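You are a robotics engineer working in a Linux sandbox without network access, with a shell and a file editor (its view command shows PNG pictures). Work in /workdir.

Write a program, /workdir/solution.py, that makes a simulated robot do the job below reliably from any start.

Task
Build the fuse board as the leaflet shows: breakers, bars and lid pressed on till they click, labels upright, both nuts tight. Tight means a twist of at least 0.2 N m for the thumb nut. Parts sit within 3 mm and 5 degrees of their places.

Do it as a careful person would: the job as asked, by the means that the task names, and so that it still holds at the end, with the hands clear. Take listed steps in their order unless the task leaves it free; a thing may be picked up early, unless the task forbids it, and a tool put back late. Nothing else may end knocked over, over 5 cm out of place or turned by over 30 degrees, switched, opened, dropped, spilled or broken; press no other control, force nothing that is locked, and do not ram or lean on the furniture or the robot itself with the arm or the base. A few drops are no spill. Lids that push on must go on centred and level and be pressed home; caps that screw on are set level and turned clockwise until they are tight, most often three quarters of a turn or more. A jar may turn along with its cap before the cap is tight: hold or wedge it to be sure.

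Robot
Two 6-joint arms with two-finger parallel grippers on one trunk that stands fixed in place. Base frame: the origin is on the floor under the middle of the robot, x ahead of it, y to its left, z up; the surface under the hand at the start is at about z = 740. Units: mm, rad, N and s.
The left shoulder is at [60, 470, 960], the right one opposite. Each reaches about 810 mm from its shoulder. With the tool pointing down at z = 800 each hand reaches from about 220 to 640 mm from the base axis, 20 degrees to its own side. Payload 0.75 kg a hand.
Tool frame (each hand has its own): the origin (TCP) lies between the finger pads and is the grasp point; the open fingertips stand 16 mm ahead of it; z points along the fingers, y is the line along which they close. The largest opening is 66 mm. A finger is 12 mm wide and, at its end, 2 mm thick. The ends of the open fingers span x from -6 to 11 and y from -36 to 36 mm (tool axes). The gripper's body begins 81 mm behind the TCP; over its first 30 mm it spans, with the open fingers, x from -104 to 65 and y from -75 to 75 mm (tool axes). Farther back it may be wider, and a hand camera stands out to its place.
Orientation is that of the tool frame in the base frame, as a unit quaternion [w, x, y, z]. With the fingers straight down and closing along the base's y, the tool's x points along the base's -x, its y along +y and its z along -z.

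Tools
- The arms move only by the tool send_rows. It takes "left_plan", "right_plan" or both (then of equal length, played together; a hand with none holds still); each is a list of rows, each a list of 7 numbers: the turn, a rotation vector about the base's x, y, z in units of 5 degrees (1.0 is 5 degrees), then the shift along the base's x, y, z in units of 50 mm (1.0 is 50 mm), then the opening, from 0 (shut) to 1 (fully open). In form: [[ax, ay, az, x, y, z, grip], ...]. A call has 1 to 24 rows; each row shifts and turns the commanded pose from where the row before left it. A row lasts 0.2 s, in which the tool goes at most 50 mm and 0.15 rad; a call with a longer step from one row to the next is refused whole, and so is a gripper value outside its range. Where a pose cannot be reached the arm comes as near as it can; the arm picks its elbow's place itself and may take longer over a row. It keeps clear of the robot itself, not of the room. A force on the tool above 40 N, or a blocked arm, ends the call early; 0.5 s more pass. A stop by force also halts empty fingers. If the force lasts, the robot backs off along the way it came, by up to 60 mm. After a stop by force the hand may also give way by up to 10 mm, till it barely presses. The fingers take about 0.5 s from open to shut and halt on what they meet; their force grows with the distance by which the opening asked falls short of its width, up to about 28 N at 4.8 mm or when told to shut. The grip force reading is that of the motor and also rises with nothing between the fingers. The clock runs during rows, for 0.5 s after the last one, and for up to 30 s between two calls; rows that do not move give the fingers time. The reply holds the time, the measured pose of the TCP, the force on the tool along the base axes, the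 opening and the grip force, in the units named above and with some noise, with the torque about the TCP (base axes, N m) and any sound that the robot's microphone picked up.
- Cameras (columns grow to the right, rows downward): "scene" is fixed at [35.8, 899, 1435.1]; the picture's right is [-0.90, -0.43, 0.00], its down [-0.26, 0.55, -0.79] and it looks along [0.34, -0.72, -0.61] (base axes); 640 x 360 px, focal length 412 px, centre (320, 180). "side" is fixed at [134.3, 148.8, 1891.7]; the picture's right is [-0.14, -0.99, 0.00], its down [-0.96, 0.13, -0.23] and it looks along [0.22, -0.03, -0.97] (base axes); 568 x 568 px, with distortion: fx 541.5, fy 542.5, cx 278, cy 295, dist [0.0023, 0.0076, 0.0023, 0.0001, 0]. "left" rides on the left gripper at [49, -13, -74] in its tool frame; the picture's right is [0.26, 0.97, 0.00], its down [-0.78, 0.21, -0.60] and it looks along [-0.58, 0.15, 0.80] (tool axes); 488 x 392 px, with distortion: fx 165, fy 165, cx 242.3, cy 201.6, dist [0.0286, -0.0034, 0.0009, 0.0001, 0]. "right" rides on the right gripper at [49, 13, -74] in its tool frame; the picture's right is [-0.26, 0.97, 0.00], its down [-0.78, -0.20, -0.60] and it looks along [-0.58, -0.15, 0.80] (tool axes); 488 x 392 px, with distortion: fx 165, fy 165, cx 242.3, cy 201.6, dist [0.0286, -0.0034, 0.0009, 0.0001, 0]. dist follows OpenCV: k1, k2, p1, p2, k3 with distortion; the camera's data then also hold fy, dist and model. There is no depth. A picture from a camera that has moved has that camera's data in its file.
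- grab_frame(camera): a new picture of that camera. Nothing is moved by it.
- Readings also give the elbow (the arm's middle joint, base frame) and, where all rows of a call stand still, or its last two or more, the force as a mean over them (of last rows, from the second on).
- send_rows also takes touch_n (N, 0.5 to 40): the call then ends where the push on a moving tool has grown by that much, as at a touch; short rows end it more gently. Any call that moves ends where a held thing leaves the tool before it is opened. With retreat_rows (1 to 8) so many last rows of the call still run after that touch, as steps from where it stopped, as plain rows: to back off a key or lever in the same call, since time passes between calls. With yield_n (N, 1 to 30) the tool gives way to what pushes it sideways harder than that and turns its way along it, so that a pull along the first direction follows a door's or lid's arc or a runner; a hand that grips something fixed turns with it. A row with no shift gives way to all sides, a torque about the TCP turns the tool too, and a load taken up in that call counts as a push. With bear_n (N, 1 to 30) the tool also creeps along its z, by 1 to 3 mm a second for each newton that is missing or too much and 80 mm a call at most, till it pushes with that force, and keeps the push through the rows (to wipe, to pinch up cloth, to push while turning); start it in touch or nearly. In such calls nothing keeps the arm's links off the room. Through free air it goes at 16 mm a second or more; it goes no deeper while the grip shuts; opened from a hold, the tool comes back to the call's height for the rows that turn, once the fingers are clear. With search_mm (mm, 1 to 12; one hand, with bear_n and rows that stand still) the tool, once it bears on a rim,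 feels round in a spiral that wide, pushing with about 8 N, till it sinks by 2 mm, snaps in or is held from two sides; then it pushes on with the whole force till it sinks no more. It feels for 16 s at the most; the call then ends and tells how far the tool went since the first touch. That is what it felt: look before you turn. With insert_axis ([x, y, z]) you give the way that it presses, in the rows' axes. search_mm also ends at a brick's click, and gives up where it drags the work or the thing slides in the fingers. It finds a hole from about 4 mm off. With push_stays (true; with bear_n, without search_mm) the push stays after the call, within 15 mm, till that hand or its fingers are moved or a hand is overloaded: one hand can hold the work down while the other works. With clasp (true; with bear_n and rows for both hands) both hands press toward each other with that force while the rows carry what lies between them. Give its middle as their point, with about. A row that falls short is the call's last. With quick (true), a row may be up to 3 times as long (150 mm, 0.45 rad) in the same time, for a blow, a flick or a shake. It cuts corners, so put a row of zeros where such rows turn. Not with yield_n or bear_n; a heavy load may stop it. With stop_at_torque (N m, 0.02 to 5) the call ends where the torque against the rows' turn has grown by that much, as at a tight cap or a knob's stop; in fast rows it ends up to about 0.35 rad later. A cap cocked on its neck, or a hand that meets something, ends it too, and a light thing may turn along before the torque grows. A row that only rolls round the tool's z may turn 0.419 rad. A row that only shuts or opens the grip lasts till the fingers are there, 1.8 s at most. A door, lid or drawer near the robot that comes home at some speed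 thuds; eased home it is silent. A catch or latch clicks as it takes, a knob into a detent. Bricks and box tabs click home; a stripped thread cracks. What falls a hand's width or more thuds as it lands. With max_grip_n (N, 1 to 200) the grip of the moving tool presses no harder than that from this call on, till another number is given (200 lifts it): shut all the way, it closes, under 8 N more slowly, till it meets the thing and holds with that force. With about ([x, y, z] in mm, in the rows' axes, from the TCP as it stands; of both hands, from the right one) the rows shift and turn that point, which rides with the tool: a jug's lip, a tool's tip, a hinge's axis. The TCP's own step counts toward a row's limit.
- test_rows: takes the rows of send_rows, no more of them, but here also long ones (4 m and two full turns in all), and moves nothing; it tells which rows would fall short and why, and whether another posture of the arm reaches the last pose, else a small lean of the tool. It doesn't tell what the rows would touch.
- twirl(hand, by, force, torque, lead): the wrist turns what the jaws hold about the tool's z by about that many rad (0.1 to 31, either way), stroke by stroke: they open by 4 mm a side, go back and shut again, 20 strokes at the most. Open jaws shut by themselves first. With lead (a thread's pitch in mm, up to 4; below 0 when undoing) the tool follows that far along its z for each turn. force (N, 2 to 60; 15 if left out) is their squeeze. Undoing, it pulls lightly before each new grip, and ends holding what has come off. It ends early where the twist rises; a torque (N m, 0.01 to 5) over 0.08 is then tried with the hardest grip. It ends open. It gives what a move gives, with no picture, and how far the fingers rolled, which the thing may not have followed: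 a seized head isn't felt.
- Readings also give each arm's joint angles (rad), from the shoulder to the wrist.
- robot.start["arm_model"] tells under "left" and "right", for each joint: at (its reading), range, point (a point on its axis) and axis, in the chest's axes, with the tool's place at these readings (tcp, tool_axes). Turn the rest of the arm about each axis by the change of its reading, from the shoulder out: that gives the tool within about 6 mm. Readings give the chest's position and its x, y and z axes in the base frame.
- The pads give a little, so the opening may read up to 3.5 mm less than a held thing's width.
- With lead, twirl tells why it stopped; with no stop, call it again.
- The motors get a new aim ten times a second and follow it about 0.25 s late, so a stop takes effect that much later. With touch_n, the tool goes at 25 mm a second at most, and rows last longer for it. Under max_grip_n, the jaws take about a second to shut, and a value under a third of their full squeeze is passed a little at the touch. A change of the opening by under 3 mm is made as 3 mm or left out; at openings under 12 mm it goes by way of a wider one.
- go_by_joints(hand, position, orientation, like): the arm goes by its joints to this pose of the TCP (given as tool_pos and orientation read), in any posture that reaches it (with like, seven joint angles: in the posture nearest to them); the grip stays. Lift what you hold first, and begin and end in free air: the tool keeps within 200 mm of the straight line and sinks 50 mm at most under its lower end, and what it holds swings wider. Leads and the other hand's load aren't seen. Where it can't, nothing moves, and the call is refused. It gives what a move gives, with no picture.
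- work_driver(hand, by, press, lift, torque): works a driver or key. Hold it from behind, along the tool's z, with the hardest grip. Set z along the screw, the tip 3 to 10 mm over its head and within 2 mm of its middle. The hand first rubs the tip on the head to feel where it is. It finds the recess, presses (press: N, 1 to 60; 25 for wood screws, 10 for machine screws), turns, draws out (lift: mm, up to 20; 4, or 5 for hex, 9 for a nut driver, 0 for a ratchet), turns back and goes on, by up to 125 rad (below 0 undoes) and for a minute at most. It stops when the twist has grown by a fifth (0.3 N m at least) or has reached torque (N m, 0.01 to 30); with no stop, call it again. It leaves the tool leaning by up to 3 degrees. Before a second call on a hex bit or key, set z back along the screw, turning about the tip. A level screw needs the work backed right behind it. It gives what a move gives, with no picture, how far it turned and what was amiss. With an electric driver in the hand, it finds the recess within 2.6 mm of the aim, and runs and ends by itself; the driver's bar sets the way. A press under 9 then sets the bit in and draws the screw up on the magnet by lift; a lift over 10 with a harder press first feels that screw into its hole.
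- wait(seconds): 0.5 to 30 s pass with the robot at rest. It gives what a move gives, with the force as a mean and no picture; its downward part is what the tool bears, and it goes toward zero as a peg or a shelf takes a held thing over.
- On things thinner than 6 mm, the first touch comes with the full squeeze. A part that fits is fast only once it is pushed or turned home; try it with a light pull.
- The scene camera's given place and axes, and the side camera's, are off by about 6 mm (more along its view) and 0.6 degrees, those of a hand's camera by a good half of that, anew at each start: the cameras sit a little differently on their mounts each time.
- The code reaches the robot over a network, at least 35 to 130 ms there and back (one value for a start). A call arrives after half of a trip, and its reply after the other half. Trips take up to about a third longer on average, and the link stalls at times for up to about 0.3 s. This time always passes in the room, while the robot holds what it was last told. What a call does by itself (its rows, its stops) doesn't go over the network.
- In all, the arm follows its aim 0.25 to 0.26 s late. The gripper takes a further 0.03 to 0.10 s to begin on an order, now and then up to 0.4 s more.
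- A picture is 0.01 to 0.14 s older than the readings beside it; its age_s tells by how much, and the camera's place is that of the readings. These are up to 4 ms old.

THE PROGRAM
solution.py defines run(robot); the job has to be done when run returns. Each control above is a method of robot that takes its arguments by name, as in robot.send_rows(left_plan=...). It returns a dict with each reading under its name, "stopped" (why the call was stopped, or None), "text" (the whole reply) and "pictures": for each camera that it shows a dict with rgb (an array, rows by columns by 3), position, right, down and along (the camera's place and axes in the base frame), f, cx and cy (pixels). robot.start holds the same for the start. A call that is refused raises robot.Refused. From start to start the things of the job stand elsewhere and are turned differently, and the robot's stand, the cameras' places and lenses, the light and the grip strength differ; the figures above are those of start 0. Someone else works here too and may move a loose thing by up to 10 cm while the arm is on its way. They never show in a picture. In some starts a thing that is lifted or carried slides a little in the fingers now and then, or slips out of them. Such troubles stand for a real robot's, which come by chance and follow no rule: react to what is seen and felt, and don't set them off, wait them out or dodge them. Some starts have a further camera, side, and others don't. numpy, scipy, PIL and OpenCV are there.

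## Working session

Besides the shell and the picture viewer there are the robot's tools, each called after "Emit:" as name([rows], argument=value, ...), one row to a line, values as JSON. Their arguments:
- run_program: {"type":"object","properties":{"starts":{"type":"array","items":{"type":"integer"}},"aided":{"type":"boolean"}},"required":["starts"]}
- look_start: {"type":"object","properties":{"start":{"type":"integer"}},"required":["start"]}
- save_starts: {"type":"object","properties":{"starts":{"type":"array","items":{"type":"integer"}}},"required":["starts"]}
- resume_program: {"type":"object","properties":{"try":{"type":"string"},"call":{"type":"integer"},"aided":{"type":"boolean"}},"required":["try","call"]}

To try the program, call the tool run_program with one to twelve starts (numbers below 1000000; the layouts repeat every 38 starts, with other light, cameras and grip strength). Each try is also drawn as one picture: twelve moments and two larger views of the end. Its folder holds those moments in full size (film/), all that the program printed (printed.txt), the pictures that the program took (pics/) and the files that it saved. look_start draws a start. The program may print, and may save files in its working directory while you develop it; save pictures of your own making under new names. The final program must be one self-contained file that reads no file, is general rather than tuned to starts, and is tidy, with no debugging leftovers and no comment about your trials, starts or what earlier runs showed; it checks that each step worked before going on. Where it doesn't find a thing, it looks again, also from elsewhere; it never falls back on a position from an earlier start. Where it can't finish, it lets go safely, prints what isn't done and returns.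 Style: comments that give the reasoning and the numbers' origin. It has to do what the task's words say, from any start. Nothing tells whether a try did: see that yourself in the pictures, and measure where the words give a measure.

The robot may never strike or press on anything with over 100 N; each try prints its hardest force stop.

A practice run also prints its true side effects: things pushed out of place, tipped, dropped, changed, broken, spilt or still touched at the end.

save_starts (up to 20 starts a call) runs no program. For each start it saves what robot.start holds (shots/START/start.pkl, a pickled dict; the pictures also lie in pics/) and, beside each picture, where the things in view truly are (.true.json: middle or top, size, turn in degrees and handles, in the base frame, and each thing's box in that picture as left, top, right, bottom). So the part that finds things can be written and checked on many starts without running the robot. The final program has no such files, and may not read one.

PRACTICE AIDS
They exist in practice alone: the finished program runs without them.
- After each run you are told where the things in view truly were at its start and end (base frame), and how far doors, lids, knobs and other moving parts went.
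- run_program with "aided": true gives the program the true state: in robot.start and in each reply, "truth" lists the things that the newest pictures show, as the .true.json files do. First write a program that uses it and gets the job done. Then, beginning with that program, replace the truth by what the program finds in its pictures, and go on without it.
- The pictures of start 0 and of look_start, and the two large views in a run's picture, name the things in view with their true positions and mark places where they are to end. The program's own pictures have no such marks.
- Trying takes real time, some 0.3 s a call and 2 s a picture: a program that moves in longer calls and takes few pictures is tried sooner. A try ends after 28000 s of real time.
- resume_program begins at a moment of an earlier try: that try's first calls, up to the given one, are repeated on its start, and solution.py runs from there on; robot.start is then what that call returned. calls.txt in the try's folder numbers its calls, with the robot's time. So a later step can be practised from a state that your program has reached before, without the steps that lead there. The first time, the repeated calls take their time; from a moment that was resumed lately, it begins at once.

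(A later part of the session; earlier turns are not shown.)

```bash
cd /workdir; cat src/50_motion.py src/60_plan.py
```

```text
# ---------------------------------------------------------------- moving an arm

# A joint trails its command by this much (rad) for friction, whichever way it last went.
FRICTION = np.array([2.8, 21, 7, 2.6, 4, 3.9]) * 1e-3
# The joints' stiffness in N m / rad, from how the force reading grows as the command goes beyond a touch.
STIFFNESS = np.array([50, 330, 280, 95, 46, 13])
# The shoulder's range ends just beyond this.
SHOULDER_END = 1.215


class Trouble(Exception):
    """Something went otherwise than planned; the step in hand is looked at afresh."""


class Stop(Trouble):
    """The robot has ended a move for the force or the torque that it felt."""


def eased(path, lengths):
    """Rows along a path whose legs take so many rows each at full speed. The first and last go at half speed."""
    way = np.r_[0, np.cumsum(lengths + 1e-9)]
    steps = np.ones(int(np.ceil(way[-1] + 0.9)))
    steps[[0, -1]] = 0.5
    marks = np.cumsum(steps) / steps.sum() * way[-1]
    return np.stack([np.interp(marks, way, column) for column in path.T], 1)


class Arm:
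    """Drives one hand. The commands lead the wanted joint angles by what sag and friction will take off them."""

    def __init__(self, robot, scene, name):
        self.robot, self.scene, self.name = robot, scene, name
        self.hand, self.tool = scene.hands[name], scene.hands[name].tool
        self.way, self.bias, self.grip, self.clicks = np.zeros(6), np.zeros(6), 1.0, 0
        self.in_step, self.free = False, False
        self.note(robot.start)
        self.aim = self.tool.q + self.sag(self.tool.q)

    def note(self, reply):
        # The tool's pose is read more finely than the joints are.
        rough = read_joints(reply, self.name)
        self.tool.q = np.clip(self.tool.solve(read_pose(reply, self.name)), rough - 0.02, rough + 0.02)
        self.reply, self.hand.opening = reply, reply[self.name + '_opening']
        self.clicks += bool(re.search('heard.*snap', reply['text']))

    def call(self, control, **arguments):
        try:
            self.note(getattr(self.robot, control)(**arguments))
        except self.robot.Refused as refusal:
            raise Trouble(f'{control} was refused: {refusal}')

    def sag(self, q):
        """What the arm's weight takes off each joint, as measured: in mrad, by levers in units of 100 mm."""
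        T, axes, points = self.tool.chain(q)
        lever = lambda joint, point: np.cross(point - points[joint], -Z) @ axes[joint] / 100
        elbow, wrist, tip = points[2], points[3], T[:3, 3]
        return 1e-3 * np.array([0, -31.9 - 11 * lever(1, elbow) + 5.3 * lever(1, wrist), 11.8 - 5.8 * lever(2, wrist),
                                -4 * lever(3, tip), -0.5 - 3.1 * lever(4, tip), 1])

    def sync(self):
        """Rows only add to the command, which is unknown at the start and after a stop; this sets it outright."""
        T = self.tool.chain(self.aim)[0]
        x, y, z, w = Rotation.from_matrix(T[:3, :3]).as_quat()
        self.call('go_by_joints', hand=self.name, position=T[:3, 3].tolist(), orientation=[w, x, y, z],
                  like=np.insert(self.aim, 2, 0).tolist())
        self.in_step = True

    def send(self, aims, grips=None, **options):
        """Plays commanded joint angles, one a row."""
        T = self.tool.chain(np.vstack([self.aim, aims]))[0]
        rows = np.c_[turn_of(T[1:, :3, :3] @ T[:-1, :3, :3].swapaxes(1, 2)) / (5 * DEG),
                     np.diff(T[:, :3, 3], axis=0) / 50, np.broadcast_to(self.grip if grips is None else grips, len(aims))]
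        for first in range(0, len(rows), 24):
            part = rows[first:first + 24]
            self.call('send_rows', **{self.name + '_plan': part.tolist()}, **options)
            self.aim, self.grip = aims[first + len(part) - 1], part[-1, 6]
            if self.reply['stopped'] or 'out of reach' in self.reply['text']:
                self.aim, self.in_step = self.tool.q, False
                why = self.reply['stopped'] or 'out of reach'
                raise (Stop if re.search('force|torque', why) else Trouble)(f'the {self.name} arm fell short: {why}')

    def follow(self, path, speed=42, rest=1, grip=None, force=0, touch=False, **options):
        """Takes the joints along a path of readings, at speed mm a row. Unless the hand may touch something, it
        learns from where they come to rest."""
        start, path = self.tool.q, np.vstack([self.tool.q, path])
        T = self.tool.chain(path)[0]
        turns = norm(turn_of(T[1:, :3, :3] @ T[:-1, :3, :3].swapaxes(1, 2)), axis=1)
        lengths = norm(np.diff(T[:, :3, 3], axis=0), axis=1), 350 * turns, 200 * np.abs(np.diff(path, axis=0)).max(1)
        wanted = eased(path, np.max(lengths, 0) / speed)
        # What the last command had beyond the model is kept in the joints that go on the same way.
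        aims, way, lead = [], self.way, self.aim - start - self.sag(start) - self.bias - FRICTION * self.way
        lead, self.free = np.clip(lead, -0.008, 0.008) * self.free, False
        for q, step in zip(wanted, np.diff(wanted, axis=0, prepend=[start])):
            self.way = np.clip(self.way + step / 0.001, -1, 1)
            lead = lead * np.where(np.abs(step) > 0.0005, 0.8, 1) * (np.abs(self.way + way) > 0.5)
            aims.append(q + self.sag(q) + self.bias + FRICTION * self.way + lead + self.strain(q, force))
        self.send(self.within_limits(np.array(aims + aims[-1:] * rest)), grip, **options)
        self.free = self.in_step and not touch
        if self.free:
            gone = np.minimum(np.abs(self.tool.q - start) / 0.004, 1) * np.abs(self.way)
            self.bias += 0.1 * gone * np.clip(wanted[-1] + lead - self.tool.q, -0.006, 0.006) - 0.01 * self.bias

    def within_limits(self, aims):
        """Halves rows that would go further than a row may: 50 mm and 0.15 rad."""
        aims[:, 1] = np.minimum(aims[:, 1], SHOULDER_END)
        for _ in range(5):
            T = self.tool.chain(np.vstack([self.aim, aims]))[0]
            steps = np.array([gap(a, b) for a, b in zip(T, T[1:])])
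            long = np.flatnonzero((norm(steps[:, :3], axis=1) > 49.5) | (norm(steps[:, 3:], axis=1) > 0.148))
            if not len(long):
                return aims
            aims = np.insert(aims, long, (np.vstack([self.aim, aims])[long] + aims[long]) / 2, 0)
        raise Trouble(f'the {self.name} arm has no smooth way there')

    def straight(self, A, B):
        """Joint readings along the straight way from one true pose to another."""
        step = gap(A, B)
        count = int(max(norm(step[:3]) / 6, norm(step[3:]) / 0.04)) + 1
        return self.tool.joints(nudged(A, np.outer(np.arange(1, count + 1) / count, step)))

    def reaches(self, T):
        return self.tool.margin(self.tool.joints(T)) > -0.12

    def line(self, *stops, speed=20, **options):
        path = np.vstack([self.straight(A, B) for A, B in zip([self.tool.T, *stops], stops)])
        if not self.reaches(stops[-1]) or np.abs(np.diff(path, axis=0)).max(initial=0) > 1:
            raise Trouble(f'the {self.name} arm can not reach there')
        self.follow(path, speed, **options)

    def outline(self):
        """Balls round the open hand and what it holds, in the tool's frame."""
        held = self.hand.held
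        if held is None:
            return balls_at(OPEN), RADII
        skin = place(held.local, held.shape.skin)
        return np.vstack([balls_at(self.hand.opening), skin]), np.r_[RADII, np.zeros(len(skin), int)]

    def above(self, T, room, least, way=Z):
        """The first pose over T, by least mm or more, with room all round; or the last that the arm reaches."""
        heights = np.arange(0, 160, 5)
        poses, (points, radii) = shifted(T, np.outer(heights, way)), self.outline()
        enough = (room.headroom(place(poses, points), radii, 10) > 5) & (heights >= least)
        beyond = self.tool.margin(self.tool.joints(poses[1:])) < -0.06
        return poses[(enough | np.r_[beyond, True]).argmax()]

    def travel(self, T, sky, opening=None):
        """Goes straight up, across by the joints, and straight down to T. The shoulder lifts it over what is high."""
        if not self.reaches(T):
            raise Trouble(f'the {self.name} arm can not reach there')
        if not self.in_step:
            self.line(self.above(self.tool.T, sky, 0))
            self.sync()
        start, (points, radii) = self.tool.T, self.outline()
        ends = np.array([self.above(start, sky, 0), self.above(T, sky, 0)])
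        way, lifts = np.linspace(*self.tool.joints(ends), 25), np.outer(np.arange(0, 0.5, 0.025), np.eye(6)[1])
        poses = self.tool.at(way[:, None] - lifts).reshape(-1, 4, 4)
        needed = lifts[np.minimum(sky.headroom(place(poses, points), radii, 10), 3).reshape(25, -1).argmax(1)]
        needed = (needed - 0.03 * np.abs(np.arange(25) - np.arange(25)[:, None])[..., None]).max(1)
        way[1:-1] -= needed[1:-1]
        self.follow(np.vstack([self.straight(start, ends[0]), way, self.straight(ends[1], T)]),
                    34 if self.hand.held else 44, grip=None if opening is None else opening / OPEN)

    def strain(self, q, force, twist=0):
        """By how much the commands must lead the joints for the pads to push down so hard, and turn clockwise."""
        T, axes, points = self.tool.chain(q)
        pads = place(T, PADS)
        return np.array([axis @ (np.cross(pads - point, -Z * force) / 1000 - Z * twist)
                         for axis, point in zip(axes, points)]) / STIFFNESS

    def press(self, T, force, rows=3, rest=1):
        """Pushes straight down at pose T. A command that merely lay lower would also push sideways, and slide."""
        q, self.free = self.tool.joints(T), False
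        self.way = np.clip((self.tool.joints(shifted(T, -Z * 3)) - q) / 0.001, -1, 1) * (force > 0)
        aim = q + self.sag(q) + self.bias + FRICTION * self.way + self.strain(q, force)
        self.send(self.within_limits(np.vstack([np.linspace(self.aim, aim, rows + 1)[1:]] + [aim] * rest)))

    def twist(self, poses, torque):
        """Turns the hand through poses while it presses down a little. Tells whether it got to the end."""
        try:
            self.follow(self.tool.joints(poses), 48, force=3, touch=True, stop_at_torque=torque)
        except Stop as stop:
            if 'torque' not in str(stop):
                raise
            return False
        self.press(self.tool.T, 0, rows=1, rest=0)
        return True

    @property
    def load(self):
        return norm(self.reply[self.name + '_contact_force'])

    def jaws(self, opening):
        self.send(np.tile(self.aim, (2, 1)), min(opening / OPEN, 1))

    def look(self):
        picture = self.robot.grab_frame(camera=self.name)['pictures'][self.name]
        return self.scene.see(self.hand, picture)


# ---------------------------------------------------------------- planning

BAR_HOLDS = ([(Y, 55.5, (x, 0, 22), abs(x) / 4) for x in (0, 2.5, -2.5)]
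             + [(X, 14, (0, y, 21), 0.5 + abs(y) / 7) for y in (0, 20, -20)]
             + [(Z, 33.4, (x, 0, 16.7), 2) for x in (2.5, -2.5)])
# Where a part may be held: the line along which the jaws close, its width there, the middle of the pads, and a
# cost. Holds beside the middle keep the fingertips off the mat where a thin part lies flat.
HOLDS = {
    **{kind: [(X, 44.2, (0, y, 58.5), 0.6 * (y != 0)) for y in (0, 3 * slots, -3 * slots)]
       + [(Y, 18 * slots - 1.5, (0, 0, 56), 1)]
       + [(Z, 47.3, (x, y, 23.6), 3) for x in (33, -33) for y in (3 * slots, -3 * slots)] for kind, (slots, _) in MODULES.items()},
    'neutral': BAR_HOLDS, 'earth': BAR_HOLDS,
    'grommet': [(X, 12.6, (0, 0, z), 0) for z in (13.5, 9)]
    + [(axis, width, (x, 0, 11.2), 0.5) for axis, width in ((Y, 28.5), (Z, 22.4)) for x in (2.5, -2.5)],
    'sleeve': [(X, 15.8, (0, y, z), abs(y) / 4) for y in (0, 2.5, -2.5) for z in (10, 30)] + [(Z, 39.8, (0, 0, 19.9), 4)],
    'nut': [(X, 25.3, (0, 0, z), 0) for z in (5.5, 10.5)] + [(Z, NUT_HEIGHT, (0, 0, 8), 4)],
    # The comb's teeth leave room for a finger only at the ends of its spine, or between two of them.
    'comb': [(X, 9.8, (0, y, 24), 3) for y in (75.5, -75.5)] + [(Y, 7.2, (13, y, 25.2), 0) for y in (9, -9)]
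    + [(Z, 23.8, (2, 0, 11.9), 2)],
    'cover': [(X, 8.4, (x, 0, 43), 0) for x in (FIN_X, -FIN_X)],
    'lid': [(X, 57.3, (0, y, 14), abs(y) / 10) for y in (0, 25, -25, 50, -50)],
}
ROUND = 'sleeve', 'nut'
# The ways in which a part may be put down between two legs, if more than upright.
SET_DOWN = {'grommet': UPRIGHT + ON_END + ON_SIDE, 'neutral': UPRIGHT + ON_END, 'earth': UPRIGHT + ON_END,
            'sleeve': UPRIGHT * 3 + ON_SIDE[:1], **{kind: UPRIGHT + ON_SIDE for kind in MODULES}}
# A leg is one pick and one place. Costs are in the same units: risk and time, by judgement.
LEG_COST, CRAMP_COSTS = 8, np.array([np.inf, 7, 3, 1, 0])
HOVER, NUT_OPENING = 40, 36
# Square grasps are tried first, then those that are askew by these degrees as well.
SKEWS = (), (8, 15), (8, 15, 22, 28)
DOWN = np.diag([-1., 1, -1])
ATTITUDES = np.array([rot(spin(2, towards * DEG) @ X * lean * DEG) @ spin(2, yaw * DEG) @ DOWN
                      for lean in range(0, 64, 7) for towards in range(0, 360, 15) for yaw in range(0, 360, 30)])


def overturned(kind):
    """The turn that stands a part on its head in the same place."""
    middle = SHAPES[kind].middle
    return pose(p=middle) @ pose(rot(X * np.pi)) @ pose(p=-middle)


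def spins(kind):
    """Turns of a round part, which make no difference to it. Half a turn will do: the jaws are alike."""
    return pose(spin(2, np.arange(0, 180, 15) * DEG if kind in ROUND else np.zeros(1)))


def ways_round(kind):
    """The ways round in which a part fits its seat. Labels, levers and the comb's teeth leave only one."""
    return np.vstack([spins(kind)] + [[HALF_TURN]] * (kind in ('grommet', 'neutral', 'earth', 'blank', 'cover', 'lid')))


@functools.cache
def grasps_of(kind, skews):
    """The poses of the tool in a part's frame at which only the pads meet the part, with width and cost.
    Jaws that close askew by a few degrees still hold by friction, and each degree adds 3 mm to the reach."""
    found, angles, shape = [], np.arange(0, 360, 7.5) * DEG, SHAPES[kind]
    tilts = [(0, 1)] + list(itertools.product(np.outer(skews, (1, -1)).ravel(), (1, 2)))
    for (axis, width, point, cost), sense, (skew, about) in itertools.product(HOLDS[kind], (1, -1), tilts):
        across, tilt = np.roll(axis, 1), rot(np.roll(axis, about) * skew * DEG)
        R = tilt @ rot(np.outer(angles, axis)) @ np.c_[np.cross(sense * axis, across), sense * axis, across]
        # The pads, 10 mm wide, meet the part's corners, or their edges meet its faces. Friction holds to 30 degrees.
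        cornerwise, edgewise = np.ptp(shape.hull @ tilt @ axis), width / np.cos(skew * DEG) + 0.18 * abs(skew)
        if skew and edgewise < cornerwise and abs(skew) + np.arctan(10 / width) / DEG > 30:
            continue
        width = min(cornerwise, edgewise)
        poses = pose(R, point - R @ PADS)
        points = place(poses, balls_at(min(width + PLAY, OPEN)))
        clear = (shape.outside(points.reshape(-1, 3)).reshape(len(poses), -1) > RADII + 0.3).all(1)
        found += [(T, width, cost + (skew / 7) ** 2) for T in poses[clear & (width < OPEN - 4)]]
    return tuple(np.array(column) for column in zip(*found))


# A hand takes a part, which lies at start, in a grasp and brings it to goal: its seat, if the leg is the last.
Leg = collections.namedtuple('Leg', 'cost hand part start grasp width goal last')


class Planner:
    """Weighs poses of the hands among all things but one part, and finds that part's way to its seat."""

    def __init__(self, scene, part=None):
        self.scene, self.part, self.names = scene, part, list(scene.hands)
        self.room = Room([thing for thing in scene.things if thing is not part] + scene.hazards)

    def effort(self, T, widths, rise):
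        """The cost for either hand of being at poses T, and of coming there from rise mm above."""
        slack = np.array([hand.tool.slack(T, rise) for hand in self.scene.hands.values()])
        leeway, some = np.zeros(len(T), int), np.flatnonzero(slack.max(0) > 0)
        leeway[some] = self.room.leeway(T[some], np.minimum(np.broadcast_to(widths, len(T))[some] + PLAY, OPEN))
        # Best are fingers that point down, jaws that close level and a camera that looks down on the work.
        bearing = 6 * (1 + T[:, 2, 2]) + 6 * T[:, 2, 1] ** 2 + 2 * (1 + T[:, 2, :3] @ (-0.6, 0, 0.8))
        return np.where(slack > 0, bearing + CRAMP_COSTS[leeway] + 3 * np.exp(-np.abs(slack) / 0.08), np.inf)

    def costs(self, poses, grasps, widths, rise=HOVER):
        """The effort by hand, pose of the part and grasp."""
        flat = poses.reshape(-1, 4, 4)
        down, skew = (flat[:, 2, :3] @ grasps[:, :3, k].T for k in (2, 1))
        i, j = np.nonzero((down < -0.25) & (np.abs(skew) < 0.75))
        costs = np.full((2, len(flat), len(grasps)), np.inf, np.float32)
        costs[:, i, j] = self.effort(flat[i] @ grasps[j], widths[j], rise)
        return costs.reshape(2, *poses.shape[:-2], len(grasps))

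    def spots(self, count):
        """Random poses of the part on bare mat, most of them where both arms reach, and the cost of each."""
        shape, tries = self.part.shape, 12 * count
        R = spin(2, dice.uniform(0, 7, tries)) @ dice.choice(SET_DOWN.get(self.part.kind, UPRIGHT), tries)
        shoulders = place(self.scene.base.T, SHOULDER * (1, 0, 1))
        middles = np.c_[dice.triangular(MAT[0][0], MAT[0][0], MAT[0][1], tries),
                        shoulders[1] + dice.laplace(0, 150, tries)]
        poses = pose(R, np.c_[middles - (R @ shape.middle)[:, :2], -(R @ shape.hull.T)[:, 2].min(1)])
        points = place(poses, np.vstack([shape.hull, shape.spots[::2]])) * (1, 1, 0)
        on_mat = (SHAPES['mat'].outside(points.reshape(-1, 3) - 4 * Z).reshape(tries, -1) < -3.9).all(1)
        some = np.flatnonzero(on_mat & (self.room.headroom(points, 0, 8) >= 0))[:count]
        return poses[some], 1.0 * (self.room.headroom(points[some], 0, 18) < 0)

    def starts(self):
        """The part's pose, in all turns that are the same to it. One of them has a round part's x level."""
        T, kind = self.part.T, self.part.kind
        if kind not in ROUND:
            return T[None]
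        T = T @ pose(spin(2, np.arctan2(-T[2, 0], T[2, 1])))
        return np.vstack([T @ spins(kind), T @ overturned(kind) @ spins(kind)])

    def grasps(self, skews):
        """The part's grasps with their widths, and their costs by hand: more for those like one that failed."""
        grasps, widths, charges = grasps_of(self.part.kind, skews)
        charges = np.tile(charges, (2, 1))
        for name, failed in self.part.failed:
            charges[self.names.index(name)] += 3 * ((grasps[:, :3, :3] * failed[:3, :3]).sum((1, 2)) > 2.85)
        return grasps, widths, charges

    def first_leg(self, seat, rise, skews, count=500):
        """The first leg of the cheapest way to a seat, by up to three places on the mat."""
        kind, (grasps, widths, charges) = self.part.kind, self.grasps(skews)
        starts, seats = self.starts(), seat @ ways_round(kind)
        picking, seating = self.costs(starts, grasps, widths), self.costs(seats, grasps, widths, rise)
        # By hand and grasp: the cost of the rest of the way once the part is held so, and where it goes next.
        direct = seating.min(1)
        onward, via, opening = direct, None, picking.min(1) + charges + LEG_COST
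        if (opening + direct).min() > opening.min() + direct.min() + LEG_COST + 2:
            spots, crowding = self.spots(count // 4 if kind in ROUND else count)
            spots = spots[:, None] @ spins(kind)
            there = self.costs(spots, grasps, widths)
            for _ in range(3 * (len(spots) > 0)):
                beyond = (there + (charges + LEG_COST + onward)[:, None, None]).min((0, 2, 3)) + crowding
                via = (there + beyond[:, None, None]).reshape(2, -1, len(grasps))
                onward = np.minimum(direct, via.min(1))
        h, g = np.unravel_index((opening + onward).argmin(), direct.shape)
        last = direct[h, g] <= onward[h, g]
        goal = seats[seating[h, :, g].argmin()] if last else spots.reshape(-1, 4, 4)[via[h, :, g].argmin()]
        return Leg((opening + onward)[h, g], self.names[h], self.part, starts[picking[h, :, g].argmin()],
                   grasps[g], widths[g], goal, last)

    def any_spot(self, grasps, widths, so_far, shunned, height=0):
        """The best hand, grasp and spot for putting the part down, away from a point. so_far is by hand and grasp."""
        spots, crowding = self.spots(400)
        spots = shifted(spots, Z * height)
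        crowding += np.maximum(130 - norm(place(spots, self.part.shape.middle) - shunned, axis=1), 0) / 5
        total = self.costs(spots, grasps, widths) + crowding[:, None] + so_far[:, None]
        if not np.isfinite(total).any():
            raise Trouble(f'there is no place to put the {self.part.kind} down')
        h, s, g = np.unravel_index(total.argmin(), total.shape)
        return h, g, spots[s]

    def leg_aside(self, shunned):
        grasps, widths, charges = self.grasps(SKEWS[1])
        starts = self.starts()
        picking = self.costs(starts, grasps, widths)
        h, g, spot = self.any_spot(grasps, widths, picking.min(1) + charges, shunned)
        return Leg(0, self.names[h], self.part, starts[picking[h, :, g].argmin()], grasps[g], widths[g], spot, False)

    def can_hold(self, poses, rise):
        """Whether a hand can hold the part at one of some poses."""
        return np.isfinite(self.costs(poses, *self.grasps(SKEWS[-1])[:2], rise)).any()

    def pointing(self, point, tip, opening, rise, charge):
        """The best hand and pose for having the tool's point tip at a point. charge adds to the attitudes' costs."""
        T = pose(ATTITUDES, point - ATTITUDES @ tip)
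        total = self.effort(T, opening - PLAY, rise) + charge
        if not np.isfinite(total).any():
            raise Trouble(f'no hand reaches {np.round(point)}')
        h, k = np.unravel_index(total.argmin(), total.shape)
        return self.names[h], T[k]

    def strokes(self, seat):
        """The hand and the row of poses, clockwise about a nut's seat, that give the longest stroke."""
        grasps, widths, _ = grasps_of('nut', SKEWS[0])
        grasps = grasps[(place(grasps, PADS)[:, 2] > NUT_HEIGHT / 2 + 1) & (grasps[:, 2, 2] < -0.55)]
        # Two laps, so that no stroke is cut in two where the angles begin anew.
        nuts = seat @ pose(spin(2, -np.arange(0, 720, 5) * DEG))
        costs = self.costs(nuts, grasps, np.full(len(grasps), NUT_OPENING - PLAY))
        best = 0, None, None
        for h, g in np.ndindex(2, len(grasps)):
            q = self.scene.hands[self.names[h]].tool.joints(nuts @ grasps[g])
            smooth = np.r_[True, np.abs(np.diff(q, axis=0)).max(1) < 0.3]
            fine = np.r_[False, (costs[h, :, g] < 9) & smooth, False]
            for first, end in np.flatnonzero(np.diff(fine)).reshape(-1, 2):
                worth = min(end - first, 48) / (4 + costs[h, first:end, g].mean())
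                if worth > best[0] and end - first > 5:
                    spare = max(end - first - 48, 0) // 2
                    best = worth, self.names[h], nuts[first + spare:end - spare] @ grasps[g]
        if not best[0]:
            raise Trouble('no hand can turn the nut')
        return best[1:]
```

```bash
cd /workdir; cat src/10_base.py src/35_belief.py src/40_arm.py
```

```text
import collections
import contextlib
import functools
import itertools
import re

import cv2
import numpy as np
from scipy.spatial import ConvexHull
from scipy.spatial.transform import Rotation

X, Y, Z = np.eye(3)
DEG = np.pi / 180
norm = np.linalg.norm
dice = np.random.default_rng(0)


# ---------------------------------------------------------------- poses

def rot(vector):
    """Matrix of a rotation vector, or matrices of several."""
    vector = np.asarray(vector, float)
    return cv2.Rodrigues(vector)[0] if vector.ndim == 1 else Rotation.from_rotvec(vector).as_matrix()


def turn_of(R):
    """Rotation vector of a matrix, or of the matrix in a pose."""
    return Rotation.from_matrix(R[..., :3, :3]).as_rotvec()


def pose(R=np.eye(3), p=(0, 0, 0)):
    """A pose as a 4 x 4 matrix. This and the functions below also take stacks of poses."""
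    T = np.zeros(np.broadcast_shapes(np.shape(R)[:-2], np.shape(p)[:-1]) + (4, 4))
    T[..., :3, :3], T[..., :3, 3], T[..., 3, 3] = R, p, 1
    return T


def inv(T):
    R = T[..., :3, :3].swapaxes(-1, -2)
    return pose(R, -(R @ T[..., :3, 3:])[..., 0])


def place(T, points):
    """Points carried by a pose."""
    shift = T[:3, 3] if T.ndim == 2 else T[:, None, :3, 3] if np.ndim(points) > 1 else T[:, :3, 3]
    return points @ T[..., :3, :3].swapaxes(-1, -2) + shift


def nudged(T, step):
    """A pose shifted by step[:3] and turned about its own origin by step[3:], in the outer frame's axes."""
    return pose(rot(step[..., 3:]) @ T[..., :3, :3], T[..., :3, 3] + step[..., :3])


def shifted(T, shift):
    return pose(T[..., :3, :3], T[..., :3, 3] + shift)


def gap(A, B):
    """The step that nudges A into B."""
    return np.r_[B[:3, 3] - A[:3, 3], turn_of(B[:3, :3] @ A[:3, :3].T)]


def unit(v):
    return v / np.maximum(norm(v, axis=-1, keepdims=True), 1e-9)


def dot(a, b):
    return np.einsum('...i,...i', a, b)


def spreads(shift, degrees):
    """Six standard deviations of a pose, from one or three in mm and one or three in degrees."""
    return np.r_[np.broadcast_to(shift, 3), np.broadcast_to(degrees, 3) * DEG]


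def climb(score, starts, spread, rounds, keep=12, brood=40, settle=lambda poses: poses):
    """Random search for the poses that score best: the leaders breed in ever smaller steps. Best first."""
    poses, marks = starts, score(starts)
    for k in range(rounds):
        leaders = np.argsort(-marks)[:keep]
        parents = np.repeat(poses[leaders], brood, 0)
        young = settle(nudged(parents, dice.normal(size=(len(parents), 6)) * spread * 0.65 ** k))
        poses, marks = np.vstack([poses[leaders], young]), np.r_[marks[leaders], score(young)]
    return poses[np.argsort(-marks)]
# ---------------------------------------------------------------- what is known, and how well

class Belief:
    """A Kalman filter over the corrections of frames. The frames hold the means; this holds their covariance."""

    def __init__(self):
        self.slots, self.P, self.moved = {}, np.zeros((0, 0)), np.zeros(0)

    def admit(self, frame, spread, pivot=None):
        """Takes a frame in, or forgets all that was known of it, and leaves it uncertain by spread."""
        if frame not in self.slots:
            self.slots[frame] = slice(len(self.P), len(self.P) + len(spread))
            self.P, self.moved = np.pad(self.P, (0, len(spread))), np.pad(self.moved, (0, len(spread)))
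        slot = self.slots[frame]
        self.P[slot], self.P[:, slot] = 0, 0
        self.loosen(frame, spread, pivot)

    def loosen(self, frame, spread, pivot=None):
        """Adds to a frame's doubt. It may have turned about its origin, or about a pivot in its parent's frame."""
        slot, root = self.slots[frame], np.diag(spread)
        if pivot is not None:
            root[:3, 3:] = np.cross(root[3:, 3:], frame.local[:3, 3] - pivot).T
        self.P[slot, slot] += root @ root.T

    def fade(self, frame, kept, spread):
        """Keeps only a share of what is known of each of a frame's numbers; the rest is drawn anew."""
        slot = self.slots[frame]
        self.P[slot] *= kept[:, None]
        self.P[:, slot] *= kept
        self.loosen(frame, spread * np.sqrt(1 - kept ** 2))

    def memory(self):
        return self.P.copy(), {frame: frame.mean for frame in self.slots}

    def recall(self, memory):
        self.P, self.moved[:] = memory[0].copy(), 0
        for frame, mean in memory[1].items():
            frame.mean = mean

    def twists(self, frame):
        """How each unknown moves a frame, through its own pose or those of its parents."""
        J = np.zeros((6, len(self.P)))
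        while frame is not None:
            if frame in self.slots:
                J[:, self.slots[frame]] = frame.twists()
            frame = frame.parent
        return J

    def doubt(self, frame, other, point):
        """The standard deviation in mm of a point on one frame, seen from another."""
        J = self.twists(frame) - self.twists(other)
        J = J[:3] + np.cross(J[3:].T, point).T
        return np.sqrt(np.trace(J @ self.P @ J.T))

    def apply(self, step):
        for frame, slot in self.slots.items():
            if frame.local is not None:
                frame.correct(step[slot])
        self.moved += step

    def lead(self, frame, other, T):
        """Starts the next fit with frame at pose T relative to other, by the likeliest corrections."""
        for _ in range(3):
            J, p = self.twists(frame) - self.twists(other), frame.T[:3, 3]
            J[:3] += np.cross(J[3:].T, p).T
            slack = np.diag(spreads(0.3, 0.1) ** 2)
            self.apply(self.P @ J.T @ np.linalg.solve(J @ self.P @ J.T + slack, gap(frame.T, other.T @ T)))

    def seek(self, view, things, sought, step, tries=1500):
        """A coarse search for things that move as one, over all the poses that their doubt allows."""
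        edges, frame = Edges(view, things, sought), sought[0]
        if edges.sure.sum() < 25:
            return 0
        J, back = self.twists(frame) - self.twists(view.camera), inv(view.T)
        J[:3] += np.cross(J[3:].T, view.T[:3, 3]).T
        J = np.kron(np.eye(2), back[:3, :3]) @ J
        root = np.linalg.cholesky(J @ self.P @ J.T + 1e-10 * np.eye(6))
        leaders, width = np.zeros((1, 6)), np.median(self.widths(edges, 60))
        for k in range(6):
            parents = leaders[np.arange(tries // 3 if k else tries) % len(leaders)]
            draws = np.vstack([leaders, parents + step * dice.normal(size=parents.shape)])
            moves = pose(rot(draws @ root[3:].T), draws @ root[:3].T)
            marks = edges.contrast(moves, np.clip(width * step / 5, 1.2, 7)) - 0.003 * dot(draws, draws)
            leaders, step = draws[np.argsort(-marks)[:24 >> k // 2]], step * (0.55 if k else 0.35)
        self.lead(frame, view.camera, moves[marks.argmax()] @ back @ frame.T)
        return marks.max()

    def fit(self, views, things, sought, widest=10.0, rounds=3):
        """Corrects all frames till the edges of the sought things lie on those in the views. Returns the edges."""
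        eye, H = np.eye(len(self.P)), np.zeros_like(self.P)
        for k in range(rounds):
            if k in (0, rounds - 1):
                edges = [Edges(view, things, sought) for view in views]
            # The search is as wide as a point's place is in doubt, and narrows to 1.7 px in the last round.
            widths = [1.7 * (self.widths(e, widest) / 1.7) ** (1 - k / (rounds - 1)) for e in edges]
            for e, width in zip(edges, widths):
                e.match(width)
            for _ in range(3):
                H, b = np.zeros_like(self.P), np.zeros(len(self.P))
                for e, width in zip(edges, widths):
                    self.gather(e, width, H, b)
                self.apply(np.linalg.solve(eye + self.P @ H, self.P @ (b + H @ self.moved)) - self.moved)
        self.P = np.linalg.solve(eye + self.P @ H, self.P)
        self.P = (self.P + self.P.T) / 2
        self.moved[:] = 0
        return edges

    def widths(self, edges, widest):
        edges.target = edges.aim()[1]
        J, camera = edges.errors()[1], self.twists(edges.view.camera)
        variance = np.zeros(len(J))
        for index in np.unique(edges.who):
            D, mine = self.twists(edges.cast[index]) - camera, edges.who == index
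            variance[mine] = dot(J[mine] @ (D @ self.P @ D.T), J[mine])
        return np.clip(2 * np.sqrt(variance + 0.6), 1.7, widest)

    def gather(self, edges, width, H, b):
        """Adds one picture's share to the normal equations, thing by thing."""
        (error, J), camera = edges.errors(), self.twists(edges.view.camera)
        # Neighbouring points err alike, so each counts as if good to 0.7 px; far matches count ever less.
        weight = edges.weight / 0.7 ** 2 / (1 + (error / (0.5 * width)) ** 2) ** 2
        for index in np.unique(edges.who):
            thing, mine = edges.cast[index], edges.who == index
            D = self.twists(thing) - camera
            info, push = J[mine].T @ (J[mine] * weight[mine, None]), -J[mine].T @ (weight * error)[mine]
            # Light and the shapes' faults bias a thing's edges as a whole, by about 0.15 mm.
            bias = np.diag([0.15] * 3 + [0.15 / thing.shape.radius] * 3)
            bias[:3, 3:] = np.cross(thing.middle, bias[3:, 3:]).T
            damp = np.linalg.inv(np.eye(6) + info @ bias @ bias.T)
            H += D.T @ (damp @ info) @ D
            b += D.T @ (damp @ push)


# ---------------------------------------------------------------- the arms

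# Links (mm) as robot.start["arm_model"] gives them: the elbow is 300 along and 60 off the upper arm.
SHOULDER, ELBOW, FOREARM, HAND = np.array([60, 470, 960.]), np.array([60, 0, 300.]), 300, 199.7
TOOL_AXES = np.array([[0, 0, 1.], [0, 1, 0], [-1, 0, 0]])
# The joints' ranges less a margin. The elbow is straight at 0.2 rad and the wrist at 0, where neither steers.
LOWEST = np.array([-1.2, -1.6, 0.42, -2.2, 0.22, -2.95])
HIGHEST = np.array([1.9, 1.19, 2.75, 2.2, 2.1, 2.95])
OPEN = 66
# The middle of what the pads hold, in the tool's frame: near the fingertips, which meet first.
PADS, FINGERTIP = np.array([2, 0, 10.]), np.array([2.6, 0, 15.75])
# Beyond its lasting offset, a joint lies about this far (rad) off its reading: an encoder's step.
WANDER = 0.0015


def spin(axis, angle):
    """Matrices of turns about x, y or z (0, 1, 2)."""
    R = np.zeros(np.shape(angle) + (3, 3))
    a, b = (axis + 1) % 3, (axis + 2) % 3
    R[..., axis, axis] = 1
    R[..., a, a] = R[..., b, b] = np.cos(angle)
    R[..., b, a] = np.sin(angle)
    R[..., a, b] = -R[..., b, a]
    return R


class Tool(Frame):
    """The true pose of a hand. Each joint lies off its reading by a lasting offset and by a smaller part, its
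    wander, which changes as the arm moves; the pictures correct both."""

    def __init__(self, side, base):
        self.side, self.parent = side, base
        self.shoulder = SHOULDER * (1, -side, 1)
        self.q, self.offset, self.wander = np.zeros((3, 6))
        self.known = None, None

    def chain(self, q):
        """The tool's pose in the base frame at joint angles q, the joints' axes and a point on each."""
        s, q = self.side, np.moveaxis(q, -1, 0)
        swivel = spin(2, s * q[0])
        upper = swivel @ spin(1, q[1])
        fore = upper @ spin(1, q[2] - np.pi / 2)
        rolled = fore @ spin(0, s * q[3])
        hand = rolled @ spin(1, q[4])
        elbow = self.shoulder + upper @ ELBOW
        wrist = elbow + fore[..., 0] * FOREARM
        T = pose(hand @ spin(0, s * q[5]) @ TOOL_AXES, wrist + hand[..., 0] * HAND)
        axes = s * swivel[..., 2], swivel[..., 1], swivel[..., 1], s * fore[..., 0], rolled[..., 1], s * hand[..., 0]
        return T, axes, (self.shoulder, self.shoulder, elbow, wrist, wrist, wrist)

    def solve(self, T):
        """Joint angles, elbow up, for poses in the base frame. Out of reach the elbow comes out straight."""
        s, upper = self.side, norm(ELBOW)
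        wrist = T[..., :3, 3] - HAND * T[..., :3, 2] - self.shoulder
        far, yaw = norm(wrist, axis=-1), np.arctan2(wrist[..., 1], wrist[..., 0])
        rise = np.arcsin(wrist[..., 2] / far)
        near_angle = np.arccos(np.clip((upper ** 2 + far ** 2 - FOREARM ** 2) / (2 * upper * far), -1, 1))
        far_angle = np.arccos(np.clip((FOREARM ** 2 + far ** 2 - upper ** 2) / (2 * FOREARM * far), -1, 1))
        lean, pitch = np.pi / 2 - rise - near_angle - np.arctan2(ELBOW[0], ELBOW[2]), far_angle - rise
        M = (spin(2, yaw) @ spin(1, pitch)).swapaxes(-1, -2) @ T[..., :3, :3] @ TOOL_AXES.T
        return np.stack([s * yaw, lean, pitch + np.pi / 2 - lean, s * np.arctan2(M[..., 1, 0], -M[..., 2, 0]),
                         np.arccos(np.clip(M[..., 0, 0], -1, 1)), s * np.arctan2(M[..., 0, 1], M[..., 0, 2])], -1)

    @property
    def local(self):
        q = self.q + self.offset + self.wander
        if self.known[0] != q.tobytes():
            self.known = q.tobytes(), self.chain(q)
        return self.known[1][0]

    def correct(self, step):
        self.offset, self.wander = self.offset + step[:6], self.wander + step[6:]

    @property
    def mean(self):
        return self.offset, self.wander

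    @mean.setter
    def mean(self, value):
        self.offset, self.wander = value

    def twists(self):
        _, axes, points = self.chain(self.q + self.offset + self.wander)
        axes = np.array(axes) @ self.parent.T[:3, :3].T
        return np.tile(np.c_[np.cross(place(self.parent.T, np.array(points)), axes), axes].T, 2)

    def at(self, q):
        """Where the hand truly is when its joints read q."""
        return self.parent.T @ self.chain(q + self.offset + self.wander)[0]

    def joints(self, T):
        """What the joints must read for the hand to be truly at T."""
        return self.solve(inv(self.parent.T) @ T) - self.offset - self.wander

    def margin(self, q):
        """How far, in rad, readings q are from the nearest limit; below zero they are beyond it."""
        true = q + self.offset + self.wander
        # A nearly straight wrist has to roll far for a small move, so its margin counts half.
        return np.minimum((np.minimum(q, true) - LOWEST) * (1, 1, 1, 1, 0.5, 1), HIGHEST - q).min(-1)

    def slack(self, T, rise=0):
        """The margin at many poses and straight above them, where it may be a little less."""
        wrists = T[:, :3, 3] - HAND * T[:, :3, 2] - place(self.parent.T, self.shoulder)
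        slack, near = np.full(len(T), -1.0), np.flatnonzero(norm(wrists, axis=1) < norm(ELBOW) + FOREARM + 10)
        low, high = self.joints(T[near]), self.joints(shifted(T[near], Z * rise))
        slack[near] = np.minimum(self.margin(low), self.margin(high) + 0.05) - (np.abs(high - low).max(1) > 1.2)
        return slack


def read_pose(reply, name):
    w, x, y, z = reply[name + '_orientation']
    return pose(Rotation.from_quat([x, y, z, w]).as_matrix(), reply[name + '_tool_pos'])


def read_joints(reply, name):
    """The six joints that move; the third of the seven readings is a dummy."""
    return np.delete(np.array(reply[name + '_joint angles'], float), 2)
```

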